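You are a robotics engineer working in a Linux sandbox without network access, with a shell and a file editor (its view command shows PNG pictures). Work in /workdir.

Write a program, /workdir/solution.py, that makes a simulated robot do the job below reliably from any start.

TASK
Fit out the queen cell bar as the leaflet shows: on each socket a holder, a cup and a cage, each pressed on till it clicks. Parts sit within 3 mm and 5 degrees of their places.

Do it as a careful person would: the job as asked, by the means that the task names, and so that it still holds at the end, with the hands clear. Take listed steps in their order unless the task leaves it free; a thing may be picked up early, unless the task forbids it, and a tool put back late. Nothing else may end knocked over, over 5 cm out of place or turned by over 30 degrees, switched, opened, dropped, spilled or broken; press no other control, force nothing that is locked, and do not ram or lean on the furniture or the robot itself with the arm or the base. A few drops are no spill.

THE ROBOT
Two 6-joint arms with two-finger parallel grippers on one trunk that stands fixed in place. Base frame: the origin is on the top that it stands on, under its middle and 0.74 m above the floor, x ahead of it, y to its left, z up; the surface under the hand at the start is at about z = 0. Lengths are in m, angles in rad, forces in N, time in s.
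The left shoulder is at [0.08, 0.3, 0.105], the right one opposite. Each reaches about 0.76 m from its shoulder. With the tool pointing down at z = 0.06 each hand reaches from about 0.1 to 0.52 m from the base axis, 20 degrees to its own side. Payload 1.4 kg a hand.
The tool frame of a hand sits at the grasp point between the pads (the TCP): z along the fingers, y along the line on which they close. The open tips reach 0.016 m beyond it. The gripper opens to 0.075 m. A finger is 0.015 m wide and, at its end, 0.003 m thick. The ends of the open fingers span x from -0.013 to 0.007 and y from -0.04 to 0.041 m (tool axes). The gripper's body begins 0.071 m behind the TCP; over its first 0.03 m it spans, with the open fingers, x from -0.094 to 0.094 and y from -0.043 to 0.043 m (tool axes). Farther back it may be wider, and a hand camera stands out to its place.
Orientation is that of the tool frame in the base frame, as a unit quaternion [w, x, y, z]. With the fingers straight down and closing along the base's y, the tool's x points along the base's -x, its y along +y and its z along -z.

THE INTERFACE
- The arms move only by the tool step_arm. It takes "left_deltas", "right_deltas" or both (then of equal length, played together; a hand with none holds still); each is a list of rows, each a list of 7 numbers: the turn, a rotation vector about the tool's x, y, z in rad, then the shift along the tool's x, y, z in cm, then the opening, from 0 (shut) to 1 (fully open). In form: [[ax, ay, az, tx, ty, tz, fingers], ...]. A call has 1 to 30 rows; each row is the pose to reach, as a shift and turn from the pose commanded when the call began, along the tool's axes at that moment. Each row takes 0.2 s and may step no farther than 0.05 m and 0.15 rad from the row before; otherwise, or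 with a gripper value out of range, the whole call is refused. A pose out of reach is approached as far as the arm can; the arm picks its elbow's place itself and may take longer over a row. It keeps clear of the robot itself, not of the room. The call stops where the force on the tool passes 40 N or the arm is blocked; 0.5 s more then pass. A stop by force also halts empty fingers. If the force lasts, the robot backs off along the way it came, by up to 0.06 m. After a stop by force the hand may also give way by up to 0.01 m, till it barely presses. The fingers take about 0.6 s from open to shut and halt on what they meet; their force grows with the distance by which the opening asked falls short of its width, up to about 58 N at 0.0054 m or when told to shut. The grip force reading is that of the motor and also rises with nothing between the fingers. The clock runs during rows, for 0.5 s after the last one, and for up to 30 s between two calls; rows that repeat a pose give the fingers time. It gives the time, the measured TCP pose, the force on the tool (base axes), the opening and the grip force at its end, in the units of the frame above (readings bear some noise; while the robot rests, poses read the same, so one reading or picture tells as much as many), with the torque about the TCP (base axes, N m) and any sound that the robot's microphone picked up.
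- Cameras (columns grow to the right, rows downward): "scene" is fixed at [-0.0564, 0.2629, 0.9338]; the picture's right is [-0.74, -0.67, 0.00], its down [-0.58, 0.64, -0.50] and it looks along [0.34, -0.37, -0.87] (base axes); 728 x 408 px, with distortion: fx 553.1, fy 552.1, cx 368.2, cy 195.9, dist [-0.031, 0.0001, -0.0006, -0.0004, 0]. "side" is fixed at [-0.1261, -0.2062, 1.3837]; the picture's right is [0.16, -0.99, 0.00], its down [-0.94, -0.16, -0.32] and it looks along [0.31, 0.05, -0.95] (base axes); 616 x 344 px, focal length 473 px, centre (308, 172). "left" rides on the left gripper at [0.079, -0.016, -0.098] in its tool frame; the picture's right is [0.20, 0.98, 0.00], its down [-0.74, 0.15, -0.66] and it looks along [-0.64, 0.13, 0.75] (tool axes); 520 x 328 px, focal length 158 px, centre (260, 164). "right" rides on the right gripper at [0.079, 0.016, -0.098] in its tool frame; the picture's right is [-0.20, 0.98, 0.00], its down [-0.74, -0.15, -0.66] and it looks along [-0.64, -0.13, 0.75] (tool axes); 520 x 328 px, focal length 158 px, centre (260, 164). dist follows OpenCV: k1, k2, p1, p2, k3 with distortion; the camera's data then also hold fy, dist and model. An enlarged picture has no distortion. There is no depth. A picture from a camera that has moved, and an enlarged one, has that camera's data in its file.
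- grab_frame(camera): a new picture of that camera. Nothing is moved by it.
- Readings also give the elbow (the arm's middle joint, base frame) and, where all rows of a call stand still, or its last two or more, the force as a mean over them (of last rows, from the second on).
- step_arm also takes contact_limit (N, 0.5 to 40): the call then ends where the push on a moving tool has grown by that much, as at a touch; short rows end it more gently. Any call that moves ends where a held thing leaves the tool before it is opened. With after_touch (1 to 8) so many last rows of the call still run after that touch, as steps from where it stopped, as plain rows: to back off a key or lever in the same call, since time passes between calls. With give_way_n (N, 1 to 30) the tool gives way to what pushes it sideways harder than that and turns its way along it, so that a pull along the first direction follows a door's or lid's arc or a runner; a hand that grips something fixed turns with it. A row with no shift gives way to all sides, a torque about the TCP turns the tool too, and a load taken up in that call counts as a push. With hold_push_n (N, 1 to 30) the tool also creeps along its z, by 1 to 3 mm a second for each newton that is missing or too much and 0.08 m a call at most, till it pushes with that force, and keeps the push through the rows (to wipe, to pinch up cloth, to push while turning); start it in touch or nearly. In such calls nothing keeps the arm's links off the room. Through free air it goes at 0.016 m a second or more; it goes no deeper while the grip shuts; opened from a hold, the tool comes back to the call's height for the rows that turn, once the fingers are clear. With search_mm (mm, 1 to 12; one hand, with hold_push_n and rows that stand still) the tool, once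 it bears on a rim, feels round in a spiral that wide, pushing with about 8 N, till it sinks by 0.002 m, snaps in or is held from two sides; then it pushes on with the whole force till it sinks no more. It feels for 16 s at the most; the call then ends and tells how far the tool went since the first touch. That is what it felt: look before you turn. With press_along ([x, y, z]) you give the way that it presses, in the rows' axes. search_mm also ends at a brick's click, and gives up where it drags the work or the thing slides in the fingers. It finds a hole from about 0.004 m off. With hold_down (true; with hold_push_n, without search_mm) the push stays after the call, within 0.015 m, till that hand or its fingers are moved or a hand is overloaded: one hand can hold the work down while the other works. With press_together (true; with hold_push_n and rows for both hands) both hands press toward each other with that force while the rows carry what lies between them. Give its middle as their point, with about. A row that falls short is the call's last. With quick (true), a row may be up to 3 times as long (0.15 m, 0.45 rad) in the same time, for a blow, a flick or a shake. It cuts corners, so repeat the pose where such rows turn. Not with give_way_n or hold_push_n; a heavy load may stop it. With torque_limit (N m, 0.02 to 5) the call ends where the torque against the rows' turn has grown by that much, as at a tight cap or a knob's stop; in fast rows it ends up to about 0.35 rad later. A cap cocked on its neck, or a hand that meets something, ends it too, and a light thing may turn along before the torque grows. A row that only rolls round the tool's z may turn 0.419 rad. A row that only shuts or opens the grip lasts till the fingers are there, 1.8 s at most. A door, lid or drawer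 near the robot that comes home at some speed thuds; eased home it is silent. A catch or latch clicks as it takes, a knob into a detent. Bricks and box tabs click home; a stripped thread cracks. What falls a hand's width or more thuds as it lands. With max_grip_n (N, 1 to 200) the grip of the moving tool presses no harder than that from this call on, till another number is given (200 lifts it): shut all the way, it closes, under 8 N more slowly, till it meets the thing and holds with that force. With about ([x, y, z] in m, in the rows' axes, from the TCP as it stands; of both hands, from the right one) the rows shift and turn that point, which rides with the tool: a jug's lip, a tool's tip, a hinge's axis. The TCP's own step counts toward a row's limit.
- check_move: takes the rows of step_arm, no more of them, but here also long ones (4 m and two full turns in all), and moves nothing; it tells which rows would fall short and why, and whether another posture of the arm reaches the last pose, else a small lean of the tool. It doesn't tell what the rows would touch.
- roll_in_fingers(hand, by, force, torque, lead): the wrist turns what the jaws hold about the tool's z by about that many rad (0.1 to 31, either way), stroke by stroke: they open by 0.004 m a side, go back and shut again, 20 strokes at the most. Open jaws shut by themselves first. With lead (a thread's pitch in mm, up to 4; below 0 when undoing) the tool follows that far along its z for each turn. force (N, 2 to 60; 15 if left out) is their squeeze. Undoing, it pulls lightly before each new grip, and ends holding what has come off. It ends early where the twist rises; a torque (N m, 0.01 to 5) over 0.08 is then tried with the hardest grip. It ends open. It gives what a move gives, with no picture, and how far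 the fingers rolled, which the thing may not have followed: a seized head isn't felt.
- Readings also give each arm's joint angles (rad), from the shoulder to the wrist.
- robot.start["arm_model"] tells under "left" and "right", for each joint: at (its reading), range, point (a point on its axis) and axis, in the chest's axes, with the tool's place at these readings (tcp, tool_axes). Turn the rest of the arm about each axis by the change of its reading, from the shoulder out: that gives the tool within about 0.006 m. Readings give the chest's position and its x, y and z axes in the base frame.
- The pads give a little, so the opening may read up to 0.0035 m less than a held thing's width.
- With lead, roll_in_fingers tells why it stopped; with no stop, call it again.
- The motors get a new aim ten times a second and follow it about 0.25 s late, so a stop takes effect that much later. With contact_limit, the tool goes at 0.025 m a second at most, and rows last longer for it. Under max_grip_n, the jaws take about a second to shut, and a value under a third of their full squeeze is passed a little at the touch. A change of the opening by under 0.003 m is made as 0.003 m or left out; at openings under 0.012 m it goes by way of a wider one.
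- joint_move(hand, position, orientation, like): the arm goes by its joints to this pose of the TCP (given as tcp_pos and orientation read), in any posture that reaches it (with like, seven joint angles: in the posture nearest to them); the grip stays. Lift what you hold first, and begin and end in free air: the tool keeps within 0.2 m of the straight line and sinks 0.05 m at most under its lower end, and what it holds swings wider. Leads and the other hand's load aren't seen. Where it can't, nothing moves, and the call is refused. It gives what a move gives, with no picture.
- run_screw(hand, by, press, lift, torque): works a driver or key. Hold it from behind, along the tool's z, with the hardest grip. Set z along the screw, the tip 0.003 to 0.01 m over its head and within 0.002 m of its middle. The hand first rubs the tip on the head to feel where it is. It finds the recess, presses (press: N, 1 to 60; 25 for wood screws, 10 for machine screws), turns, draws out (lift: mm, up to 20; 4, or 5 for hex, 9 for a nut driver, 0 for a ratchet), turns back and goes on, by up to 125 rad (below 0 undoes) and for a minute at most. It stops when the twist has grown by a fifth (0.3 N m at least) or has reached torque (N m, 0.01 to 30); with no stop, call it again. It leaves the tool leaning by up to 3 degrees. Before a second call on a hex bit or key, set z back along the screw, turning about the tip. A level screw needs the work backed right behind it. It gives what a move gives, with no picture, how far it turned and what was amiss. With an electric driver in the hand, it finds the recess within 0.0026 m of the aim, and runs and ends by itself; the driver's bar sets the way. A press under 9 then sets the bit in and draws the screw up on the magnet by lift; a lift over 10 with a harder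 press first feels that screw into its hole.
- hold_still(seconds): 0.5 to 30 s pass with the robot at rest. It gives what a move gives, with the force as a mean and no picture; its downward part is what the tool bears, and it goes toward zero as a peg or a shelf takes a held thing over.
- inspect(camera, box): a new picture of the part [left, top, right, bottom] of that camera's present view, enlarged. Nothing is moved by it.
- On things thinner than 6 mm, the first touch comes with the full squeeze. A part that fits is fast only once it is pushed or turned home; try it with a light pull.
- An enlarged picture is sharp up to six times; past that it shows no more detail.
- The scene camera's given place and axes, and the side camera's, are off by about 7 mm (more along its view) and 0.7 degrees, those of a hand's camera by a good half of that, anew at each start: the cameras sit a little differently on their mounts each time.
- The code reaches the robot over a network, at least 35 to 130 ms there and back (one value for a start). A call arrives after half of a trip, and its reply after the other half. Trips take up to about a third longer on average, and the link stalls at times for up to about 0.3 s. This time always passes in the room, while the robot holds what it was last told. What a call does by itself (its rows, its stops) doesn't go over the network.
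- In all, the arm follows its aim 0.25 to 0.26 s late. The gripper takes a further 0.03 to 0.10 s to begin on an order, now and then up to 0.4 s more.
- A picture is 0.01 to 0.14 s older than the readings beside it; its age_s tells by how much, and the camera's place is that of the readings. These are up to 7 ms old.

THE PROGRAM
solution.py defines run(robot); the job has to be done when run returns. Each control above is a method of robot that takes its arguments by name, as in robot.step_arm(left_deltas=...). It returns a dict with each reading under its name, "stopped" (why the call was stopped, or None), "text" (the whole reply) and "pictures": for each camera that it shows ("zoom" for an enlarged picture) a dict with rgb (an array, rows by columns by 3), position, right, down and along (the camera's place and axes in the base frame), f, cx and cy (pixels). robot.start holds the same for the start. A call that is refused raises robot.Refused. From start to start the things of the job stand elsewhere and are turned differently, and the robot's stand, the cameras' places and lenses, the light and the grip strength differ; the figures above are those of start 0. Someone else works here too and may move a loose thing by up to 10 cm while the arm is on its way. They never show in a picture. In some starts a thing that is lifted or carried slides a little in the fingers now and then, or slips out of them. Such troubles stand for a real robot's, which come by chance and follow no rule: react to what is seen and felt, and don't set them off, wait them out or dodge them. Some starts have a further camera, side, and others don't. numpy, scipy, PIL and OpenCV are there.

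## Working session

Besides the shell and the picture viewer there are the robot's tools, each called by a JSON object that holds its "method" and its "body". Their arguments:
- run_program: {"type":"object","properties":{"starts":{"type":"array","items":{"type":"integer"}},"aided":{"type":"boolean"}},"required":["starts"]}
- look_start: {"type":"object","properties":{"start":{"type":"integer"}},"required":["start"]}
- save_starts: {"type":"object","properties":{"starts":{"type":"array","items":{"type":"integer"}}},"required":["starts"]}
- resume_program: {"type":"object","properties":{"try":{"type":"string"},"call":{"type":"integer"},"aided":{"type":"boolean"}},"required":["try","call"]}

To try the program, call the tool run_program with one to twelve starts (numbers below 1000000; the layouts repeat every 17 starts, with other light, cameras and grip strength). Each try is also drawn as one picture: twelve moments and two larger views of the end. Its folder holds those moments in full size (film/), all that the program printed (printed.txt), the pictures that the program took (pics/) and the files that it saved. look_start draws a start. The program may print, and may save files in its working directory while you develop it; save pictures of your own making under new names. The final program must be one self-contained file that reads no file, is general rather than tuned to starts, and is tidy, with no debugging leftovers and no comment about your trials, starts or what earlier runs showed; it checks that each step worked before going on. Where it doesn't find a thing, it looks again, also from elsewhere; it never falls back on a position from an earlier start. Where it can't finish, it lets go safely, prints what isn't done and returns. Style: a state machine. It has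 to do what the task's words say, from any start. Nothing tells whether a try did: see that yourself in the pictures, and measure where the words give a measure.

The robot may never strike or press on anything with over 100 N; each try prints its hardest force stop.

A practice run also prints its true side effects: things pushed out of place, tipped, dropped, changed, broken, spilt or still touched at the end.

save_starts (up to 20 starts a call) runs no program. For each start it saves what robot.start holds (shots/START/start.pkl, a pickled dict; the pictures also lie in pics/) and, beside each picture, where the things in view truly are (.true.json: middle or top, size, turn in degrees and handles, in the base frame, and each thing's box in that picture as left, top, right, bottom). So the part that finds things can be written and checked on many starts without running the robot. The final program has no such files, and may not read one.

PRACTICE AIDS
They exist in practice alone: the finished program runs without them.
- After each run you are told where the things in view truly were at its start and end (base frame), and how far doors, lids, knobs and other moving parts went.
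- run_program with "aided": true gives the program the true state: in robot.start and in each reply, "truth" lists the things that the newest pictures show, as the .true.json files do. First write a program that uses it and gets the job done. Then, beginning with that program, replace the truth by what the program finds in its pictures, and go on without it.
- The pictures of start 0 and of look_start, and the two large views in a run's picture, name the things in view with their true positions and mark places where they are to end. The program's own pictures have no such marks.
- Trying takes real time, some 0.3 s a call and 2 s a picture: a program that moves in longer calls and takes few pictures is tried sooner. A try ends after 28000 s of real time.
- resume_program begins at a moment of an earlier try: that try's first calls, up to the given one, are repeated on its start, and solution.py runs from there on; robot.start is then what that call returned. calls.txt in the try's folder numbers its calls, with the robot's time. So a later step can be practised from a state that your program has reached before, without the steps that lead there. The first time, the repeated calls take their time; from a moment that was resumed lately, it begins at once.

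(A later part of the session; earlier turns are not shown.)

{"method": "run_program", "body": {"starts": [42,43,44,45,46,47,48,49,50,51,52,53]}}

```text
start 42: the program ran to its end; ended at 2811 s after 3042 calls; force stops 0; side effects: none; picture: runs/040_start42/film.png
truly, at the start (base frame, m): cup holder middle [0.303, -0.043, 0.008], turned 20.0 degrees; queen cell cup middle [0.44, 0.034, 0.006], turned 155.0 degrees; cell cage middle [0.162, -0.269, 0.012], turned -12.0 degrees; cup holder middle [0.157, 0.237, 0.008], turned 109.0 degrees; queen cell cup middle [0.259, 0.216, 0.006], turned -139.0 degrees; cell cage middle [0.264, -0.27, 0.012], turned -104.0 degrees; cup holder middle [0.463, 0.238, 0.008], turned 39.0 degrees; queen cell cup middle [0.327, 0.192, 0.006], turned -79.0 degrees; cell cage middle [0.436, -0.146, 0.012], turned 168.0 degrees; cup holder middle [0.409, -0.267, 0.008], turned 85.0 degrees; queen cell cup middle [0.413, 0.348, 0.006], turned 170.0 degrees; cell cage middle [0.346, 0.022, 0.012], turned -94.0 degrees; cup holder middle [0.315, 0.335, 0.008], turned 59.0 degrees; queen cell cup middle [0.449, -0.007, 0.006], turned 64.0 degrees; cell cage middle [0.248, -0.42, 0.012], turned -107.0 degrees; leaflet middle [0.605, 0.065, 0.133], turned -94.0 degrees
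truly, at the end (base frame, m): cup holder middle [0.235, -0.086, 0.035], turned 79.0 degrees; queen cell cup middle [0.235, -0.03, 0.045], turned -21.0 degrees; cell cage middle [0.235, 0.082, 0.071], turned -15.0 degrees; cup holder middle [0.235, 0.082, 0.035], turned 94.0 degrees; cell cage middle [0.235, 0.026, 0.071], turned -64.0 degrees; cup holder middle [0.235, -0.142, 0.035], turned -74.0 degrees; queen cell cup middle [0.235, 0.082, 0.045], turned -28.0 degrees; cell cage middle [0.235, -0.03, 0.071], turned 38.0 degrees; cup holder middle [0.235, -0.03, 0.035], turned -169.0 degrees; queen cell cup middle [0.235, -0.142, 0.045], turned 102.0 degrees; cell cage middle [0.235, -0.086, 0.071], turned 131.0 degrees; cup holder middle [0.235, 0.026, 0.035], turned 164.0 degrees; queen cell cup middle [0.235, -0.086, 0.045], turned -30.0 degrees; cell cage middle [0.235, -0.142, 0.071], turned 132.0 degrees; cell bar middle [0.235, -0.03, 0.024], turned -90.0 degrees; leaflet middle [0.605, 0.065, 0.133], turned -94.0 degrees
A holder that shifted in the fingers or wouldn't go on is set down, to be taken anew.
A cup that shifted in the fingers or wouldn't go on is set down, to be taken anew.

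start 43: the program ran to its end; ended at 2532 s after 2997 calls; force stops 0; side effects: none; picture: runs/040_start43/film.png
truly, at the start (base frame, m): cup holder middle [0.334, -0.079, 0.008], turned -80.0 degrees; queen cell cup middle [0.18, 0.191, 0.006], turned -173.0 degrees; cell cage middle [0.285, -0.242, 0.011], turned 166.0 degrees; cup holder middle [0.436, -0.033, 0.008], turned 59.0 degrees; queen cell cup middle [0.157, -0.028, 0.006], turned -114.0 degrees; cell cage middle [0.441, -0.189, 0.012], turned -14.0 degrees; cup holder middle [0.293, -0.131, 0.008], turned 67.0 degrees; queen cell cup middle [0.224, 0.12, 0.006], turned -59.0 degrees; cell cage middle [0.227, -0.379, 0.012], turned 150.0 degrees; cup holder middle [0.366, 0.11, 0.008], turned 123.0 degrees; queen cell cup middle [0.308, 0.27, 0.006], turned -93.0 degrees; cell cage middle [0.447, -0.405, 0.012], turned 141.0 degrees; cup holder middle [0.413, -0.283, 0.008], turned -152.0 degrees; queen cell cup middle [0.359, -0.132, 0.006], turned 107.0 degrees; cell cage middle [0.236, -0.526, 0.012], turned 148.0 degrees; cell bar middle [0.235, -0.13, 0.024], turned -90.0 degrees
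truly, at the end (base frame, m): cup holder middle [0.235, -0.074, 0.035], turned -19.0 degrees; cell cage middle [0.235, -0.018, 0.071], turned 1.0 degrees; cup holder middle [0.235, -0.242, 0.035], turned 134.0 degrees; queen cell cup middle [0.235, -0.074, 0.045], turned -128.0 degrees; cell cage middle [0.235, -0.074, 0.071], turned -32.0 degrees; cup holder middle [0.235, -0.13, 0.035], turned 97.0 degrees; cell cage middle [0.235, -0.13, 0.071], turned 146.0 degrees; cup holder middle [0.235, -0.186, 0.035], turned -43.0 degrees; queen cell cup middle [0.235, -0.13, 0.045], turned 158.0 degrees; cell cage middle [0.235, -0.186, 0.071], turned 105.0 degrees; cup holder middle [0.235, -0.018, 0.035], turned -48.0 degrees; cell cage middle [0.235, -0.242, 0.071], turned -27.0 degrees; cell bar middle [0.235, -0.13, 0.024], turned -90.0 degrees; leaflet middle [0.6, -0.128, 0.133], turned -93.0 degrees; enamel mug middle [0.66, 0.37, 0.04], turned -60.0 degrees

start 44: the program ran to its end; ended at 2349 s after 2908 calls; force stops 0; side effects: none; picture: runs/040_start44/film.png
truly, at the start (base frame, m): cup holder middle [0.347, 0.158, 0.008], turned -16.0 degrees; queen cell cup middle [0.261, 0.123, 0.006], turned -163.0 degrees; cell cage middle [0.303, -0.158, 0.012], turned 175.0 degrees; cup holder middle [0.263, -0.138, 0.008], turned 25.0 degrees; queen cell cup middle [0.169, 0.064, 0.006], turned 179.0 degrees; cell cage middle [0.212, -0.563, 0.012], turned -20.0 degrees; cup holder middle [0.255, 0.039, 0.008], turned -18.0 degrees; queen cell cup middle [0.385, -0.165, 0.006], turned 131.0 degrees; cell cage middle [0.313, -0.554, 0.012], turned -88.0 degrees; cup holder middle [0.143, 0.104, 0.008], turned -20.0 degrees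; queen cell cup middle [0.251, -0.219, 0.006], turned -51.0 degrees; cell cage middle [0.245, -0.311, 0.012], turned -12.0 degrees; cup holder middle [0.383, 0.104, 0.008], turned -8.0 degrees; queen cell cup middle [0.11, 0.164, 0.006], turned -11.0 degrees; cell cage middle [0.338, -0.382, 0.012], turned -147.0 degrees; enamel mug middle [0.61, 0.32, 0.04], turned -60.0 degrees
truly, at the end (base frame, m): cup holder middle [0.185, -0.292, 0.035], turned 171.0 degrees; cell cage middle [0.185, -0.068, 0.071], turned -110.0 degrees; cup holder middle [0.185, -0.068, 0.035], turned 25.0 degrees; cell cage middle [0.185, -0.124, 0.071], turned 104.0 degrees; cup holder middle [0.185, -0.18, 0.035], turned 27.0 degrees; queen cell cup middle [0.185, -0.292, 0.045], turned 136.0 degrees; cell cage middle [0.185, -0.18, 0.071], turned 46.0 degrees; cup holder middle [0.185, -0.124, 0.035], turned 161.0 degrees; cell cage middle [0.185, -0.236, 0.071], turned -16.0 degrees; cup holder middle [0.185, -0.236, 0.035], turned 169.0 degrees; cell cage middle [0.185, -0.292, 0.071], turned -9.0 degrees; cell bar middle [0.185, -0.18, 0.024], turned -90.0 degrees; leaflet middle [0.55, -0.109, 0.133], turned -92.0 degrees; enamel mug middle [0.61, 0.32, 0.04], turned -60.0 degrees
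A holder that shifted in the fingers or wouldn't go on is set down, to be taken anew.

start 45: the program ran to its end; ended at 2762 s after 3517 calls; force stops 0; side effects: none; picture: runs/040_start45/film.png
truly, at the start (base frame, m): cup holder middle [0.16, 0.002, 0.008], turned 174.0 degrees; queen cell cup middle [0.323, 0.071, 0.006], turned -92.0 degrees; cell cage middle [0.418, -0.067, 0.012], turned -91.0 degrees; cup holder middle [0.269, 0.045, 0.008], turned -140.0 degrees; queen cell cup middle [0.445, 0.12, 0.006], turned -86.0 degrees; cell cage middle [0.462, -0.26, 0.012], turned 79.0 degrees; cup holder middle [0.212, 0.031, 0.008], turned -166.0 degrees; queen cell cup middle [0.309, -0.202, 0.006], turned -156.0 degrees; cell cage middle [0.38, -0.131, 0.012], turned 30.0 degrees; cup holder middle [0.354, -0.263, 0.008], turned -87.0 degrees; queen cell cup middle [0.45, -0.219, 0.006], turned -141.0 degrees; cell cage middle [0.109, -0.42, 0.012], turned -45.0 degrees; cup holder middle [0.531, -0.01, 0.008], turned -90.0 degrees; queen cell cup middle [0.43, -0.316, 0.006], turned 171.0 degrees; cell cage middle [0.437, -0.429, 0.012], turned 62.0 degrees; cell bar middle [0.235, -0.23, 0.024], turned -90.0 degrees
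truly, at the end (base frame, m): cup holder middle [0.235, -0.23, 0.035], turned 1.0 degrees; queen cell cup middle [0.235, -0.174, 0.045], turned 123.0 degrees; cell cage middle [0.235, -0.118, 0.071], turned 49.0 degrees; cup holder middle [0.235, -0.174, 0.035], turned -96.0 degrees; queen cell cup middle [0.235, -0.118, 0.045], turned 39.0 degrees; cell cage middle [0.235, -0.174, 0.071], turned 74.0 degrees; cup holder middle [0.235, -0.342, 0.035], turned 14.0 degrees; cell cage middle [0.235, -0.23, 0.071], turned -113.0 degrees; cup holder middle [0.235, -0.118, 0.035], turned 3.0 degrees; queen cell cup middle [0.235, -0.23, 0.045], turned -46.0 degrees; cell cage middle [0.235, -0.286, 0.071], turned -56.0 degrees; cup holder middle [0.235, -0.286, 0.035], turned -105.0 degrees; cell cage middle [0.235, -0.342, 0.071], turned 46.0 degrees; cell bar middle [0.235, -0.23, 0.024], turned -90.0 degrees; leaflet middle [0.615, -0.325, 0.133], turned -91.0 degrees; enamel mug middle [0.66, 0.27, 0.04], turned -60.0 degrees
No cup shows where one was expected.

start 46: the program ran to its end; ended at 2960 s after 3528 calls; force stops 0; side effects: none; picture: runs/040_start46/film.png
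truly, at the start (base frame, m): cup holder middle [0.281, 0.155, 0.008], turned -157.0 degrees; cell cage middle [0.221, -0.511, 0.012], turned 3.0 degrees; cup holder middle [0.373, 0.199, 0.008], turned 129.0 degrees; queen cell cup middle [0.092, 0.003, 0.006], turned 136.0 degrees; cell cage middle [0.325, 0.056, 0.012], turned -46.0 degrees; cup holder middle [0.315, -0.17, 0.008], turned -167.0 degrees; queen cell cup middle [0.284, -0.007, 0.006], turned 15.0 degrees; cell cage middle [0.388, -0.458, 0.012], turned 97.0 degrees; cup holder middle [0.306, 0.22, 0.008], turned -148.0 degrees; queen cell cup middle [0.303, -0.056, 0.006], turned 57.0 degrees; cell cage middle [0.402, -0.257, 0.012], turned -9.0 degrees; cup holder middle [0.147, -0.43, 0.008], turned 50.0 degrees; queen cell cup middle [0.37, -0.18, 0.006], turned 91.0 degrees; cell cage middle [0.334, -0.197, 0.012], turned -101.0 degrees; leaflet middle [0.551, -0.238, 0.133], turned -90.0 degrees; enamel mug middle [0.61, 0.32, 0.04], turned -60.0 degrees
truly, at the end (base frame, m): cup holder middle [0.185, -0.18, 0.035], turned 30.0 degrees; queen cell cup middle [0.185, -0.236, 0.045], turned -175.0 degrees; cell cage middle [0.185, -0.068, 0.071], turned -167.0 degrees; cup holder middle [0.185, -0.292, 0.035], turned 166.0 degrees; cell cage middle [0.185, -0.124, 0.071], turned -167.0 degrees; cup holder middle [0.185, -0.068, 0.035], turned 103.0 degrees; cell cage middle [0.185, -0.18, 0.071], turned -135.0 degrees; cup holder middle [0.185, -0.236, 0.035], turned -80.0 degrees; cell cage middle [0.185, -0.236, 0.071], turned -107.0 degrees; cup holder middle [0.185, -0.124, 0.035], turned -11.0 degrees; cell cage middle [0.185, -0.292, 0.071], turned -113.0 degrees; cell bar middle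 [0.185, -0.18, 0.024], turned -90.0 degrees; leaflet middle [0.551, -0.238, 0.133], turned -90.0 degrees; enamel mug middle [0.61, 0.32, 0.04], turned -60.0 degrees
The step 'grasp' was cut short: stopped in row 3 (right hand): the held thing left the tool; the commanded pose is now the measured one
A grip on a cage didn't succeed.
A grip on a cage didn't succeed.
A grip on a cage didn't succeed.

start 47: the program ran to its end; ended at 2981 s after 3492 calls; force stops 0; side effects: none; picture: runs/040_start47/film.png
truly, at the start (base frame, m): cup holder middle [0.362, -0.119, 0.008], turned 75.0 degrees; queen cell cup middle [0.31, 0.027, 0.006], turned -131.0 degrees; cell cage middle [0.263, -0.53, 0.012], turned -48.0 degrees; cup holder middle [0.35, 0.039, 0.008], turned -81.0 degrees; queen cell cup middle [0.48, 0.168, 0.006], turned 140.0 degrees; cell cage middle [0.398, -0.214, 0.012], turned 40.0 degrees; cup holder middle [0.375, -0.027, 0.008], turned 85.0 degrees; queen cell cup middle [0.158, 0.189, 0.006], turned 116.0 degrees; cell cage middle [0.306, -0.18, 0.012], turned 154.0 degrees; cup holder middle [0.272, 0.084, 0.008], turned -164.0 degrees; queen cell cup middle [0.434, -0.039, 0.006], turned -13.0 degrees; cell cage middle [0.413, -0.425, 0.012], turned 71.0 degrees; cup holder middle [0.34, 0.184, 0.008], turned 55.0 degrees; queen cell cup middle [0.455, -0.22, 0.006], turned -132.0 degrees; cell cage middle [0.306, -0.356, 0.011], turned -10.0 degrees; leaflet middle [0.589, -0.239, 0.133], turned -87.0 degrees
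truly, at the end (base frame, m): cup holder middle [0.235, -0.067, 0.035], turned 151.0 degrees; queen cell cup middle [0.235, -0.124, 0.045], turned -126.0 degrees; cell cage middle [0.235, -0.068, 0.071], turned -91.0 degrees; cup holder middle [0.235, -0.179, 0.035], turned -21.0 degrees; queen cell cup middle [0.235, -0.18, 0.045], turned 109.0 degrees; cell cage middle [0.235, -0.124, 0.071], turned -93.0 degrees; cup holder middle [0.235, -0.123, 0.035], turned 145.0 degrees; cell cage middle [0.235, -0.18, 0.071], turned 173.0 degrees; cup holder middle [0.235, -0.292, 0.035], turned -119.0 degrees; cell cage middle [0.235, -0.236, 0.071], turned -132.0 degrees; cup holder middle [0.235, -0.235, 0.035], turned -78.0 degrees; cell cage middle [0.235, -0.292, 0.071], turned -101.0 degrees; cell bar middle [0.235, -0.18, 0.024], turned -90.0 degrees; leaflet middle [0.589, -0.239, 0.133], turned -87.0 degrees; enamel mug middle [0.66, 0.32, 0.04], turned -60.0 degrees
The step 'approach' was cut short: it found no way there; nothing moved
A grip on a cup didn't succeed.
A cage that shifted in the fingers or wouldn't go on is set down, to be taken anew.
A cage that shifted in the fingers or wouldn't go on is set down, to be taken anew.
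No cage shows where one was expected.

start 48: the program ran to its end; ended at 3679 s after 4366 calls; force stops 0; side effects: none; picture: runs/040_start48/film.png
truly, at the start (base frame, m): cup holder middle [0.345, 0.191, 0.008], turned -62.0 degrees; queen cell cup middle [0.281, -0.003, 0.006], turned -86.0 degrees; cell cage middle [0.179, -0.26, 0.012], turned 79.0 degrees; cup holder middle [0.292, 0.037, 0.008], turned 136.0 degrees; queen cell cup middle [0.336, 0.42, 0.006], turned -36.0 degrees; cell cage middle [0.22, -0.338, 0.012], turned -86.0 degrees; cup holder middle [0.268, 0.227, 0.008], turned -116.0 degrees; queen cell cup middle [0.348, -0.08, 0.006], turned 96.0 degrees; cell cage middle [0.388, -0.176, 0.012], turned -118.0 degrees; cup holder middle [0.126, -0.192, 0.008], turned 153.0 degrees; queen cell cup middle [0.397, 0.295, 0.006], turned -167.0 degrees; cell cage middle [0.346, -0.026, 0.012], turned 71.0 degrees; cup holder middle [0.352, 0.077, 0.008], turned 174.0 degrees; queen cell cup middle [0.243, -0.053, 0.006], turned -7.0 degrees; cell cage middle [0.292, -0.16, 0.019], turned 79.0 degrees; leaflet middle [0.535, 0.099, 0.133], turned -86.0 degrees
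truly, at the end (base frame, m): cup holder middle [0.185, -0.036, 0.035], turned -153.0 degrees; cell cage middle [0.185, 0.132, 0.071], turned -101.0 degrees; cup holder middle [0.185, -0.091, 0.035], turned 163.0 degrees; queen cell cup middle [0.185, 0.132, 0.045], turned -15.0 degrees; cell cage middle [0.185, 0.076, 0.071], turned -26.0 degrees; cup holder middle [0.185, 0.02, 0.035], turned -166.0 degrees; cell cage middle [0.185, 0.02, 0.071], turned -14.0 degrees; cup holder middle [0.185, 0.132, 0.035], turned -42.0 degrees; queen cell cup middle [0.185, -0.036, 0.045], turned -4.0 degrees; cell cage middle [0.185, -0.036, 0.071], turned 0.0 degrees; cup holder middle [0.185, 0.076, 0.035], turned -36.0 degrees; queen cell cup middle [0.185, -0.092, 0.045], turned 38.0 degrees; cell cage middle [0.185, -0.092, 0.071], turned 29.0 degrees; leaflet middle [0.535, 0.099, 0.133], turned -86.0 degrees; cell bar middle [0.185, 0.02, 0.024], turned -90.0 degrees; enamel mug middle [0.61, 0.52, 0.04], turned -60.0 degrees
The step 'carry' was cut short: stopped (right hand): the held thing left the tool; the commanded pose is now the measured one
A holder slipped out of the fingers.
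No holder shows where one was expected.
No holder shows where one was expected.
No cup shows where one was expected.
A cup that shifted in the fingers or wouldn't go on is set down, to be taken anew.
No cage shows where one was expected.
No cage shows where one was expected.

start 49: the program ran to its end; ended at 2577 s after 3057 calls; force stops 0; side effects: none; picture: runs/040_start49/film.png
truly, at the start (base frame, m): cup holder middle [0.253, 0.142, 0.008], turned 106.0 degrees; queen cell cup middle [0.392, -0.012, 0.006], turned 106.0 degrees; cell cage middle [0.42, -0.295, 0.011], turned 126.0 degrees; cup holder middle [0.283, 0.226, 0.008], turned 161.0 degrees; queen cell cup middle [0.184, 0.201, 0.006], turned -24.0 degrees; cell cage middle [0.272, -0.15, 0.012], turned -101.0 degrees; cup holder middle [0.278, -0.045, 0.008], turned 130.0 degrees; queen cell cup middle [0.247, -0.116, 0.006], turned 123.0 degrees; cell cage middle [0.34, -0.521, 0.012], turned 156.0 degrees; cup holder middle [0.407, -0.092, 0.008], turned -163.0 degrees; queen cell cup middle [0.32, 0.13, 0.006], turned 62.0 degrees; cell cage middle [0.339, -0.027, 0.012], turned -8.0 degrees; cup holder middle [0.146, -0.406, 0.008], turned -129.0 degrees; queen cell cup middle [0.203, -0.355, 0.006], turned -71.0 degrees; cell cage middle [0.312, -0.132, 0.011], turned 73.0 degrees; leaflet middle [0.556, -0.17, 0.133], turned -92.0 degrees
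truly, at the end (base frame, m): cup holder middle [0.185, -0.186, 0.035], turned -76.0 degrees; cell cage middle [0.185, -0.018, 0.071], turned 106.0 degrees; cup holder middle [0.185, -0.242, 0.035], turned 78.0 degrees; cell cage middle [0.185, -0.074, 0.071], turned 89.0 degrees; cup holder middle [0.185, -0.075, 0.035], turned 161.0 degrees; cell cage middle [0.185, -0.13, 0.071], turned 108.0 degrees; cup holder middle [0.185, -0.13, 0.035], turned 122.0 degrees; cell cage middle [0.185, -0.186, 0.071], turned -168.0 degrees; cup holder middle [0.185, -0.018, 0.035], turned -40.0 degrees; queen cell cup middle [0.185, -0.13, 0.045], turned -105.0 degrees; cell cage middle [0.185, -0.242, 0.071], turned -121.0 degrees; cell bar middle [0.185, -0.13, 0.024], turned -90.0 degrees; leaflet middle [0.556, -0.17, 0.133], turned -92.0 degrees; enamel mug middle [0.61, 0.37, 0.04], turned -60.0 degrees
A grip on a holder didn't succeed.

start 50: the program ran to its end; ended at 2522 s after 3151 calls; force stops 0; side effects: none; picture: runs/040_start50/film.png
truly, at the start (base frame, m): cup holder middle [0.269, 0.067, 0.008], turned -109.0 degrees; queen cell cup middle [0.493, 0.015, 0.006], turned -20.0 degrees; cell cage middle [0.138, -0.473, 0.012], turned -142.0 degrees; cup holder middle [0.38, -0.111, 0.008], turned -16.0 degrees; queen cell cup middle [0.328, -0.164, 0.006], turned 62.0 degrees; cell cage middle [0.348, -0.291, 0.016], turned 150.0 degrees; cup holder middle [0.192, 0.027, 0.008], turned 29.0 degrees; queen cell cup middle [0.438, -0.087, 0.006], turned -163.0 degrees; cell cage middle [0.395, -0.464, 0.012], turned 10.0 degrees; cup holder middle [0.314, -0.063, 0.008], turned -169.0 degrees; queen cell cup middle [0.399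, -0.363, 0.006], turned 159.0 degrees; cell cage middle [0.188, -0.603, 0.012], turned -158.0 degrees; cup holder middle [0.412, -0.155, 0.008], turned 102.0 degrees; queen cell cup middle [0.239, 0.02, 0.006], turned -180.0 degrees; cell cage middle [0.33, -0.243, 0.011], turned -95.0 degrees; leaflet middle [0.581, -0.348, 0.133], turned -101.0 degrees
truly, at the end (base frame, m): cup holder middle [0.235, -0.23, 0.035], turned -64.0 degrees; queen cell cup middle [0.235, -0.118, 0.045], turned 165.0 degrees; cell cage middle [0.235, -0.118, 0.071], turned 125.0 degrees; cup holder middle [0.235, -0.342, 0.035], turned 59.0 degrees; queen cell cup middle [0.235, -0.286, 0.045], turned -149.0 degrees; cell cage middle [0.235, -0.174, 0.071], turned -99.0 degrees; cup holder middle [0.235, -0.174, 0.035], turned -144.0 degrees; cell cage middle [0.235, -0.23, 0.071], turned -73.0 degrees; cup holder middle [0.235, -0.286, 0.035], turned -109.0 degrees; cell cage middle [0.235, -0.286, 0.071], turned -7.0 degrees; cup holder middle [0.235, -0.118, 0.035], turned 177.0 degrees; cell cage middle [0.235, -0.342, 0.071], turned 1.0 degrees; cell bar middle [0.235, -0.23, 0.024], turned -90.0 degrees; leaflet middle [0.581, -0.348, 0.133], turned -101.0 degrees; enamel mug middle [0.66, 0.27, 0.04], turned -60.0 degrees
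No cage shows where one was expected.
No cage shows where one was expected.
No cage shows where one was expected.

start 51: the program ran to its end; ended at 2470 s after 2942 calls; force stops 0; side effects: none; picture: runs/040_start51/film.png
truly, at the start (base frame, m): cup holder middle [0.316, -0.032, 0.008], turned -165.0 degrees; queen cell cup middle [0.212, 0.136, 0.006], turned 10.0 degrees; cell cage middle [0.324, 0.038, 0.012], turned 161.0 degrees; cup holder middle [0.432, -0.169, 0.008], turned 177.0 degrees; queen cell cup middle [0.26, 0.051, 0.006], turned -66.0 degrees; cell cage middle [0.207, -0.55, 0.012], turned -149.0 degrees; cup holder middle [0.367, 0.173, 0.008], turned -149.0 degrees; queen cell cup middle [0.462, -0.306, 0.006], turned -175.0 degrees; cell cage middle [0.319, -0.215, 0.012], turned 107.0 degrees; cup holder middle [0.465, 0.058, 0.008], turned -5.0 degrees; queen cell cup middle [0.397, 0.068, 0.006], turned 55.0 degrees; cell cage middle [0.429, -0.091, 0.012], turned 141.0 degrees; cup holder middle [0.548, 0.096, 0.008], turned 151.0 degrees; queen cell cup middle [0.406, -0.282, 0.006], turned -50.0 degrees; cell cage middle [0.429, -0.427, 0.012], turned -33.0 degrees; leaflet middle [0.612, -0.244, 0.133], turned -97.0 degrees
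truly, at the end (base frame, m): cup holder middle [0.235, -0.124, 0.035], turned -106.0 degrees; cell cage middle [0.235, -0.068, 0.071], turned -61.0 degrees; cup holder middle [0.235, -0.068, 0.035], turned -93.0 degrees; queen cell cup middle [0.235, -0.124, 0.045], turned -110.0 degrees; cell cage middle [0.235, -0.124, 0.071], turned -155.0 degrees; cup holder middle [0.235, -0.179, 0.035], turned 170.0 degrees; queen cell cup middle [0.235, -0.236, 0.045], turned -161.0 degrees; cell cage middle [0.235, -0.18, 0.071], turned -55.0 degrees; cup holder middle [0.235, -0.292, 0.035], turned 75.0 degrees; queen cell cup middle [0.235, -0.068, 0.045], turned 107.0 degrees; cell cage middle [0.235, -0.236, 0.071], turned -56.0 degrees; cup holder middle [0.235, -0.236, 0.035], turned 166.0 degrees; cell cage middle [0.235, -0.292, 0.071], turned -146.0 degrees; cell bar middle [0.235, -0.18, 0.024], turned -90.0 degrees; leaflet middle [0.614, -0.244, 0.133], turned -97.0 degrees; enamel mug middle [0.66, 0.32, 0.04], turned -60.0 degrees
No holder shows where one was expected.
A cup that shifted in the fingers or wouldn't go on is set down, to be taken anew.
A grip on a cup didn't succeed.

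start 52: the program ran to its end; ended at 2743 s after 3034 calls; force stops 0; side effects: none; picture: runs/040_start52/film.png
truly, at the start (base frame, m): cup holder middle [0.233, 0.193, 0.008], turned 73.0 degrees; queen cell cup middle [0.394, 0.077, 0.006], turned -86.0 degrees; cell cage middle [0.284, -0.376, 0.012], turned -176.0 degrees; cup holder middle [0.285, 0.069, 0.008], turned -167.0 degrees; queen cell cup middle [0.523, 0.11, 0.006], turned -114.0 degrees; cell cage middle [0.325, -0.029, 0.012], turned -27.0 degrees; cup holder middle [0.317, -0.156, 0.008], turned -135.0 degrees; queen cell cup middle [0.41, -0.119, 0.006], turned 104.0 degrees; cell cage middle [0.417, -0.4, 0.012], turned 41.0 degrees; cup holder middle [0.346, 0.067, 0.008], turned -73.0 degrees; queen cell cup middle [0.275, -0.175, 0.006], turned -142.0 degrees; cell cage middle [0.286, -0.296, 0.033], turned -75.0 degrees; cup holder middle [0.454, -0.12, 0.008], turned 99.0 degrees; queen cell cup middle [0.397, -0.169, 0.006], turned 179.0 degrees; cell cage middle [0.284, -0.242, 0.011], turned -167.0 degrees; leaflet middle [0.601, -0.235, 0.133], turned -96.0 degrees
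truly, at the end (base frame, m): cup holder middle [0.235, -0.292, 0.035], turned -70.0 degrees; queen cell cup middle [0.235, -0.124, 0.045], turned 119.0 degrees; cell cage middle [0.235, -0.068, 0.071], turned 98.0 degrees; cup holder middle [0.235, -0.124, 0.035], turned -123.0 degrees; queen cell cup middle [0.235, -0.236, 0.045], turned 149.0 degrees; cell cage middle [0.235, -0.124, 0.071], turned -50.0 degrees; cup holder middle [0.235, -0.068, 0.035], turned -60.0 degrees; cell cage middle [0.235, -0.18, 0.071], turned 60.0 degrees; cup holder middle [0.235, -0.236, 0.035], turned 122.0 degrees; cell cage middle [0.235, -0.236, 0.071], turned -45.0 degrees; cup holder middle [0.235, -0.18, 0.035], turned 174.0 degrees; cell cage middle [0.235, -0.292, 0.071], turned 120.0 degrees; cell bar middle [0.235, -0.18, 0.024], turned -90.0 degrees; leaflet middle [0.601, -0.235, 0.133], turned -96.0 degrees; enamel mug middle [0.66, 0.32, 0.04], turned -60.0 degrees
A grip on a cup didn't succeed.
A grip on a cage didn't succeed.
No cage shows where one was expected.

start 53: the program ran to its end; ended at 2720 s after 3262 calls; force stops 0; side effects: none; picture: runs/040_start53/film.png
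truly, at the start (base frame, m): cup holder middle [0.377, 0.2, 0.008], turned 110.0 degrees; queen cell cup middle [0.112, -0.085, 0.006], turned -32.0 degrees; cell cage middle [0.289, -0.38, 0.011], turned 155.0 degrees; cup holder middle [0.404, 0.019, 0.008], turned 100.0 degrees; queen cell cup middle [0.435, -0.043, 0.006], turned -114.0 degrees; cell cage middle [0.464, -0.467, 0.012], turned 25.0 degrees; cup holder middle [0.444, -0.224, 0.008], turned 54.0 degrees; queen cell cup middle [0.361, 0.012, 0.006], turned 123.0 degrees; cell cage middle [0.256, -0.549, 0.012], turned -42.0 degrees; cup holder middle [0.307, -0.184, 0.008], turned -129.0 degrees; queen cell cup middle [0.42, -0.307, 0.006], turned -122.0 degrees; cell cage middle [0.159, -0.456, 0.012], turned 58.0 degrees; cup holder middle [0.38, -0.144, 0.008], turned 44.0 degrees; queen cell cup middle [0.298, -0.266, 0.006], turned 65.0 degrees; cell cage middle [0.338, -0.618, 0.012], turned 144.0 degrees; cell bar middle [0.235, -0.23, 0.024], turned -90.0 degrees
truly, at the end (base frame, m): cup holder middle [0.235, -0.342, 0.035], turned -41.0 degrees; cell cage middle [0.235, -0.118, 0.071], turned 165.0 degrees; cup holder middle [0.235, -0.286, 0.035], turned 175.0 degrees; queen cell cup middle [0.235, -0.118, 0.045], turned 125.0 degrees; cell cage middle [0.235, -0.174, 0.071], turned 76.0 degrees; cup holder middle [0.235, -0.23, 0.035], turned 144.0 degrees; cell cage middle [0.235, -0.23, 0.071], turned 31.0 degrees; cup holder middle [0.235, -0.118, 0.035], turned -40.0 degrees; cell cage middle [0.235, -0.286, 0.071], turned -69.0 degrees; cup holder middle [0.235, -0.174, 0.035], turned 119.0 degrees; queen cell cup middle [0.235, -0.174, 0.045], turned 11.0 degrees; cell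 cage middle [0.235, -0.342, 0.071], turned -72.0 degrees; cell bar middle [0.235, -0.23, 0.024], turned -90.0 degrees; leaflet middle [0.593, -0.168, 0.133], turned -86.0 degrees; enamel mug middle [0.66, 0.27, 0.04], turned -60.0 degrees
No cup shows where one was expected.
A grip on a cup didn't succeed.
No cage shows where one was expected.
```

```bash
cd /workdir; cat dev/t74.py; python3 dev/t74.py 040 0 4 && cp v/a.png v/c1.png; python3 dev/t74.py 040 4 8 && cp v/a.png v/c2.png; python3 dev/t74.py 040 8 12 && cp v/a.png v/c3.png; ls -la v/c?.png
```

```text
import sys,glob,re,cv2,numpy as np
rows=[]
for run in sorted(glob.glob('/workdir/runs/%s_start*'%sys.argv[1]))[int(sys.argv[2]):int(sys.argv[3])]:
    C=[l.split() for l in open(run+'/calls.txt') if l[0].isdigit()]
    code=''.join({'joint_move':'j','hold_still':'h','step_arm':'s','inspect':'i','check_move':'c'}[c[3]] for c in C)
    Z=sorted(glob.glob(run+'/pics/*_zoom.png'),key=lambda f:int(f.split('/')[-1].split('_')[0]));assert len(Z)==code.count('i')
    ends=[code[:m.end()].count('i')-1 for m in re.finditer(r'jhs(?:[js]h){1,4}ii(?!i)',code)]
    print(run,len(ends),ends)
    tiles=[]
    for n in ends[5:10]:
        im=cv2.imread(Z[n]);h,w=im.shape[:2]
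        im=cv2.resize(im[:,(w-h)//2:(w+h)//2],(240,240),interpolation=cv2.INTER_AREA)
        cv2.putText(im,run.split('_')[-1]+' #%d'%n,(3,14),0,.45,(0,255,255),1);tiles.append(im)
    rows.append(np.hstack(tiles))
cv2.imwrite('/workdir/v/a.png',np.vstack(rows))
/workdir/runs/040_start42 15 [82, 95, 108, 123, 171, 194, 241, 264, 287, 312, 359, 392, 415, 433, 457]
/workdir/runs/040_start43 15 [82, 95, 108, 121, 134, 154, 195, 221, 247, 272, 310, 350, 388, 423, 446]
/workdir/runs/040_start44 15 [82, 95, 112, 131, 149, 187, 230, 254, 277, 300, 320, 343, 370, 389, 412]
/workdir/runs/040_start45 15 [80, 93, 108, 125, 143, 169, 188, 212, 301, 581, 629, 658, 693, 733, 756]
/workdir/runs/040_start46 15 [80, 95, 108, 126, 144, 168, 191, 226, 256, 283, 354, 407, 430, 453, 476]
/workdir/runs/040_start47 15 [80, 93, 106, 119, 137, 158, 200, 232, 251, 283, 362, 431, 456, 481, 506]
/workdir/runs/040_start48 15 [88, 186, 217, 232, 429, 456, 552, 593, 614, 640, 684, 707, 779, 839, 870]
/workdir/runs/040_start49 15 [86, 99, 112, 125, 143, 169, 187, 210, 235, 259, 297, 343, 386, 421, 445]
/workdir/runs/040_start50 15 [80, 93, 106, 119, 132, 152, 176, 199, 224, 251, 274, 319, 342, 363, 589]
/workdir/runs/040_start51 15 [80, 93, 106, 189, 208, 228, 264, 283, 323, 352, 380, 398, 436, 455, 478]
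/workdir/runs/040_start52 15 [80, 93, 106, 119, 141, 163, 183, 207, 231, 279, 314, 339, 362, 385, 420]
/workdir/runs/040_start53 15 [80, 95, 108, 121, 139, 224, 249, 282, 307, 331, 383, 430, 453, 487, 514]
-rw-r--r-- 1 agent agent 1437442 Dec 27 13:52 v/c1.png
-rw-r--r-- 1 agent agent 1477550 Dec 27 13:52 v/c2.png
-rw-r--r-- 1 agent agent 1519642 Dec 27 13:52 v/c3.png
```

View /workdir/v/c1.png

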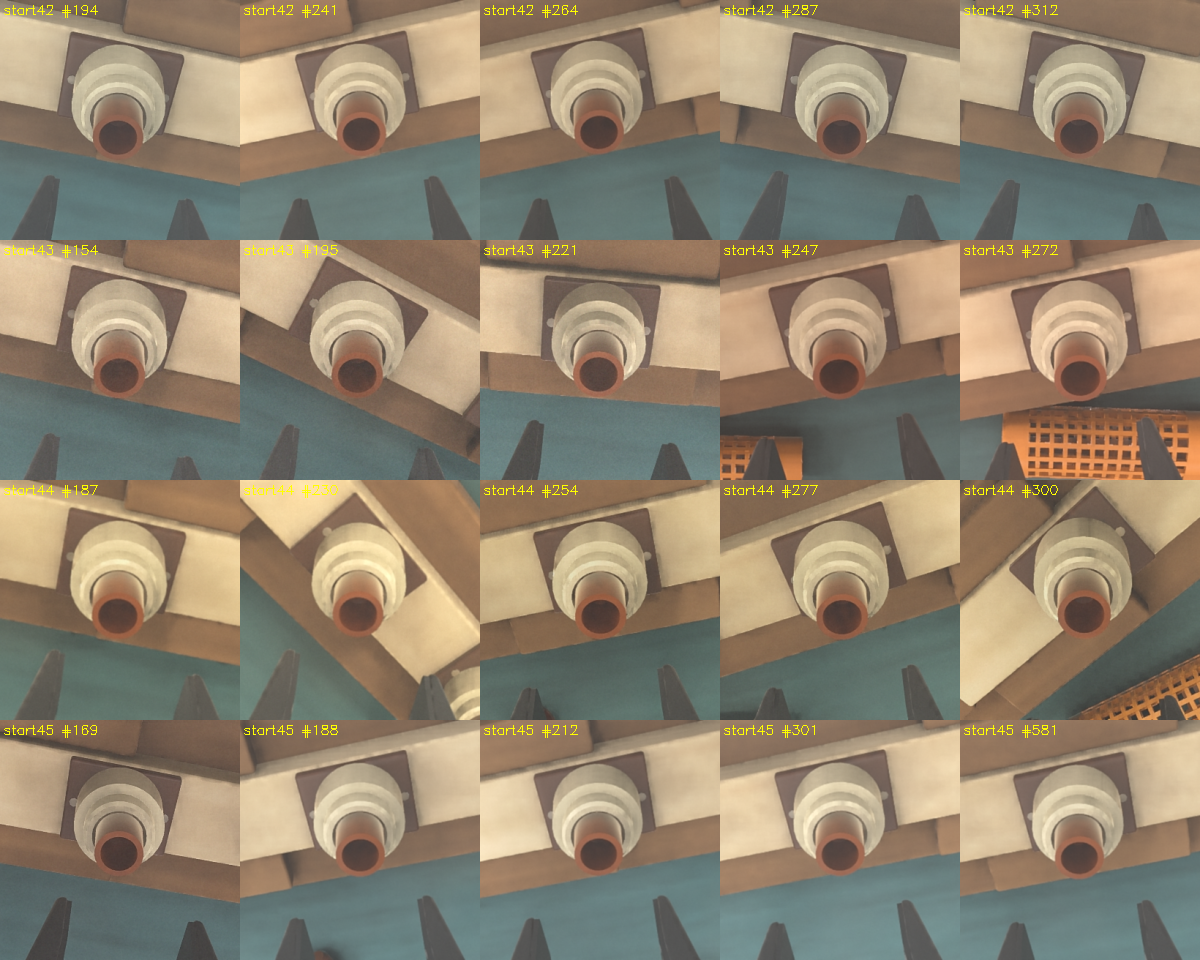

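View /workdir/v/c2.png

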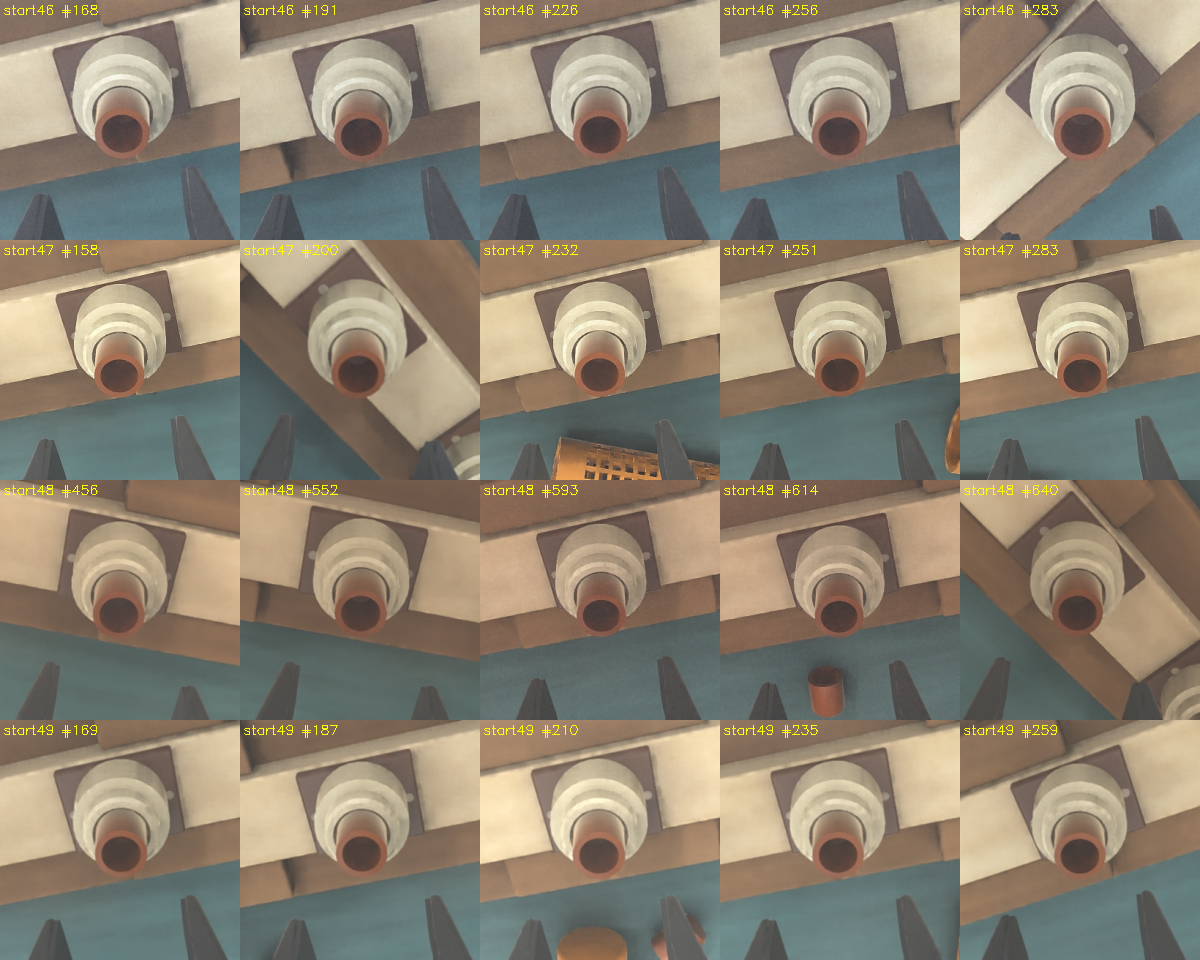

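View /workdir/v/c3.png

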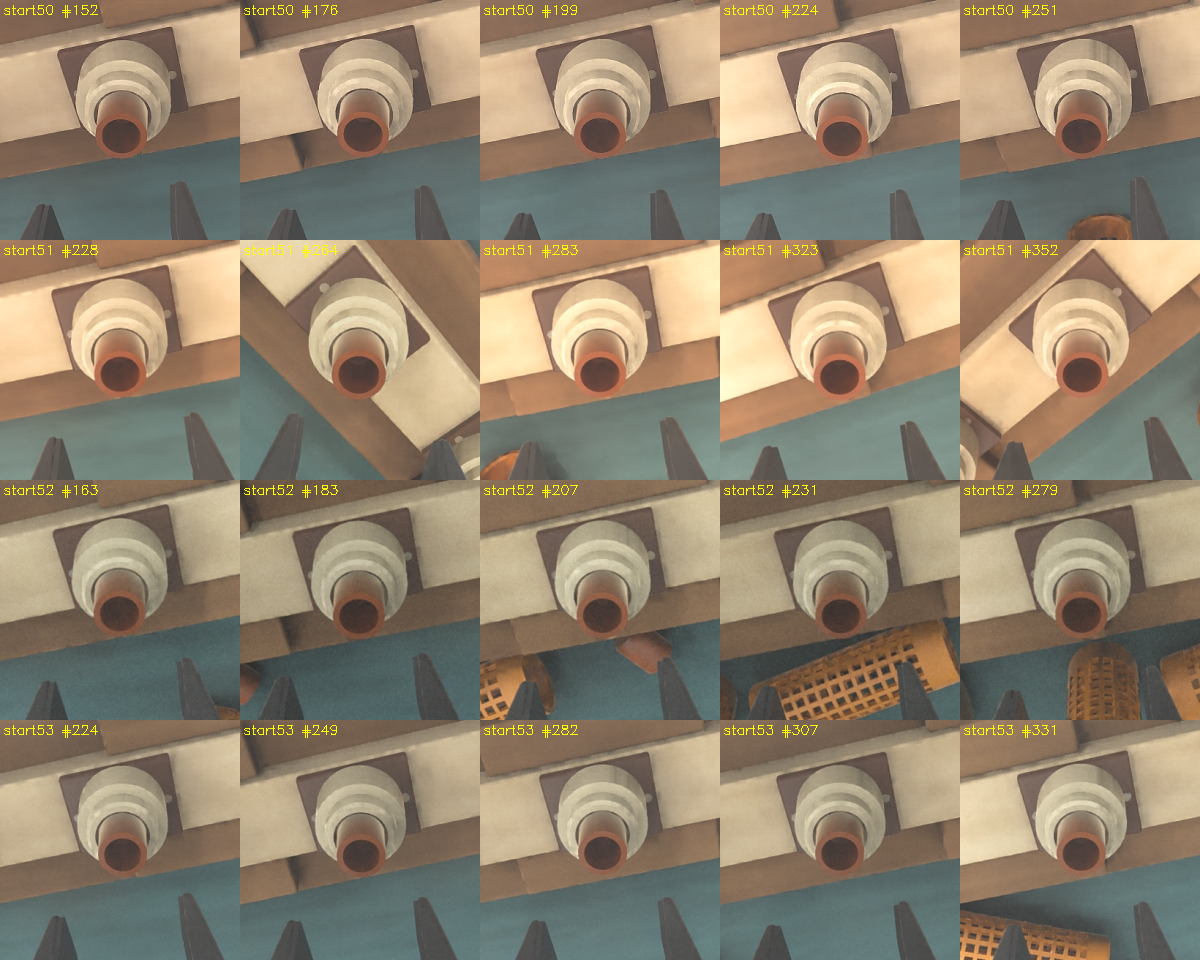

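View /workdir/runs/040_start48/film.png

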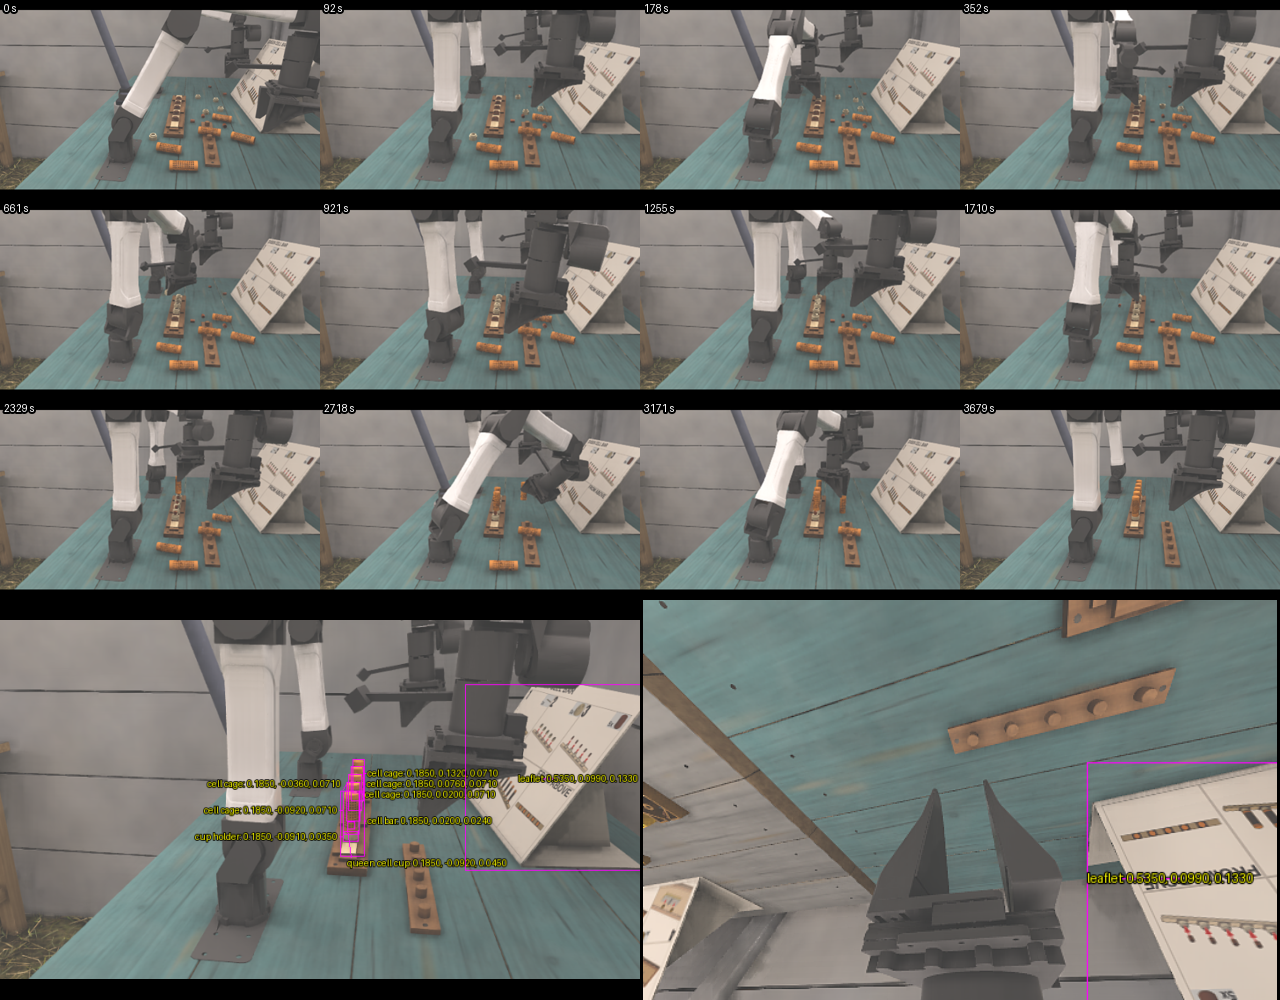

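```bash
cd /workdir; cat dev/t75.py; for s in 48 46 51; do echo == $s; head -3 runs/040_start$s/calls.txt; grep -v -E "^[0-9]+ [0-9.]+ s (joint_move|hold_still|step_arm|inspect|check_move)$" runs/040_start$s/calls.txt | head; ls runs/040_start$s; done; ls runs/040_start51/film
```

```text
import sys,glob,re,cv2,numpy as np
run='/workdir/runs/'+sys.argv[1]
C=[l.split() for l in open(run+'/calls.txt') if l[0].isdigit()]
code=''.join({'joint_move':'j','hold_still':'h','step_arm':'s','inspect':'i','check_move':'c'}[c[3]] for c in C)
Z=sorted(glob.glob(run+'/pics/*_zoom.png'),key=lambda f:int(f.split('/')[-1].split('_')[0]))
idx=[k for k,c in enumerate(code) if c=='i']
a,b=int(sys.argv[2]),int(sys.argv[3])
print(re.sub(r'(.)\1{3,}',lambda m:'%s%d'%(m.group(1),len(m.group(0))),code[idx[a]:idx[b]].replace('jh','m')))
sel=[n for n in range(a,b+1) if 'iiii' not in code[max(idx[n]-3,0):idx[n]+4]]
print(len(sel),[(n,idx[n]+1,C[idx[n]][1]) for n in sel[::4]])
if len(sys.argv)>4: sel=[int(x) for x in sys.argv[4:]]
tiles=[]
for n in sel[:48]:
    im=cv2.resize(cv2.imread(Z[n]),(260,164),interpolation=cv2.INTER_AREA);cv2.putText(im,'#%d'%n,(3,14),0,.45,(0,255,255),1);tiles.append(im)
tiles+=[0*tiles[0]]*(-len(tiles)%6)
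cv2.imwrite('/workdir/v/a.png',np.vstack([np.hstack(tiles[k:k+6]) for k in range(0,len(tiles),6)]))
== 48
1 1.1 s joint_move
2 2.2 s hold_still
3 3.5 s step_arm
calls.txt
film
film.png
pics
printed.txt
solution.py
== 46
1 1.1 s joint_move
2 2.2 s hold_still
3 3.4 s step_arm
calls.txt
film
film.png
pics
printed.txt
solution.py
== 51
1 1.1 s joint_move
2 2.2 s hold_still
3 3.4 s step_arm
calls.txt
film
film.png
pics
printed.txt
solution.py
00_0s.png
01_46s.png
02_151s.png
03_233s.png
04_365s.png
05_555s.png
06_842s.png
07_1035s.png
08_1274s.png
09_1567s.png
10_2135s.png
11_2470s.png
```

```bash
cd /workdir; python3 dev/t75.py 040_start48 68 232
```

```text
imimmmimissimmmjjjmiimmiim4iim5iimmmiimmmiim5iim7smmiisj4mimmimmmimissimmmjmsmmsjmi4mi4mi4jmi4mi4jmi4mi4jjmi4mi4jmsmi4mi4mi4jjmi4mi4mi4mi4jmi4mi4csjjmimimmmimmissimmmjmiimiim5iim5iimmiimiimmiim8smmiismimmim5im4issimmmjmiimmmiimmiimiimmmiimmmiimmmiimmimij5miimiimmiimiim7smmiisjmimimmmim4issimmmjjmiimmiimiim5iim8smmi
93 [(68, 126, '97.0'), (72, 142, '111.1'), (76, 161, '126.7'), (80, 183, '144.6'), (84, 199, '156.8'), (88, 232, '186.0'), (92, 255, '206.4'), (168, 410, '315.0'), (172, 429, '331.6'), (176, 445, '343.9'), (180, 463, '357.9'), (184, 473, '364.2'), (188, 505, '393.6'), (192, 538, '423.4'), (196, 552, '433.6'), (200, 564, '441.9'), (204, 580, '454.0'), (208, 597, '467.4'), (212, 607, '473.8'), (216, 632, '495.3'), (220, 648, '508.4'), (224, 672, '529.8'), (228, 682, '536.2'), (232, 717, '567.0')]
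```

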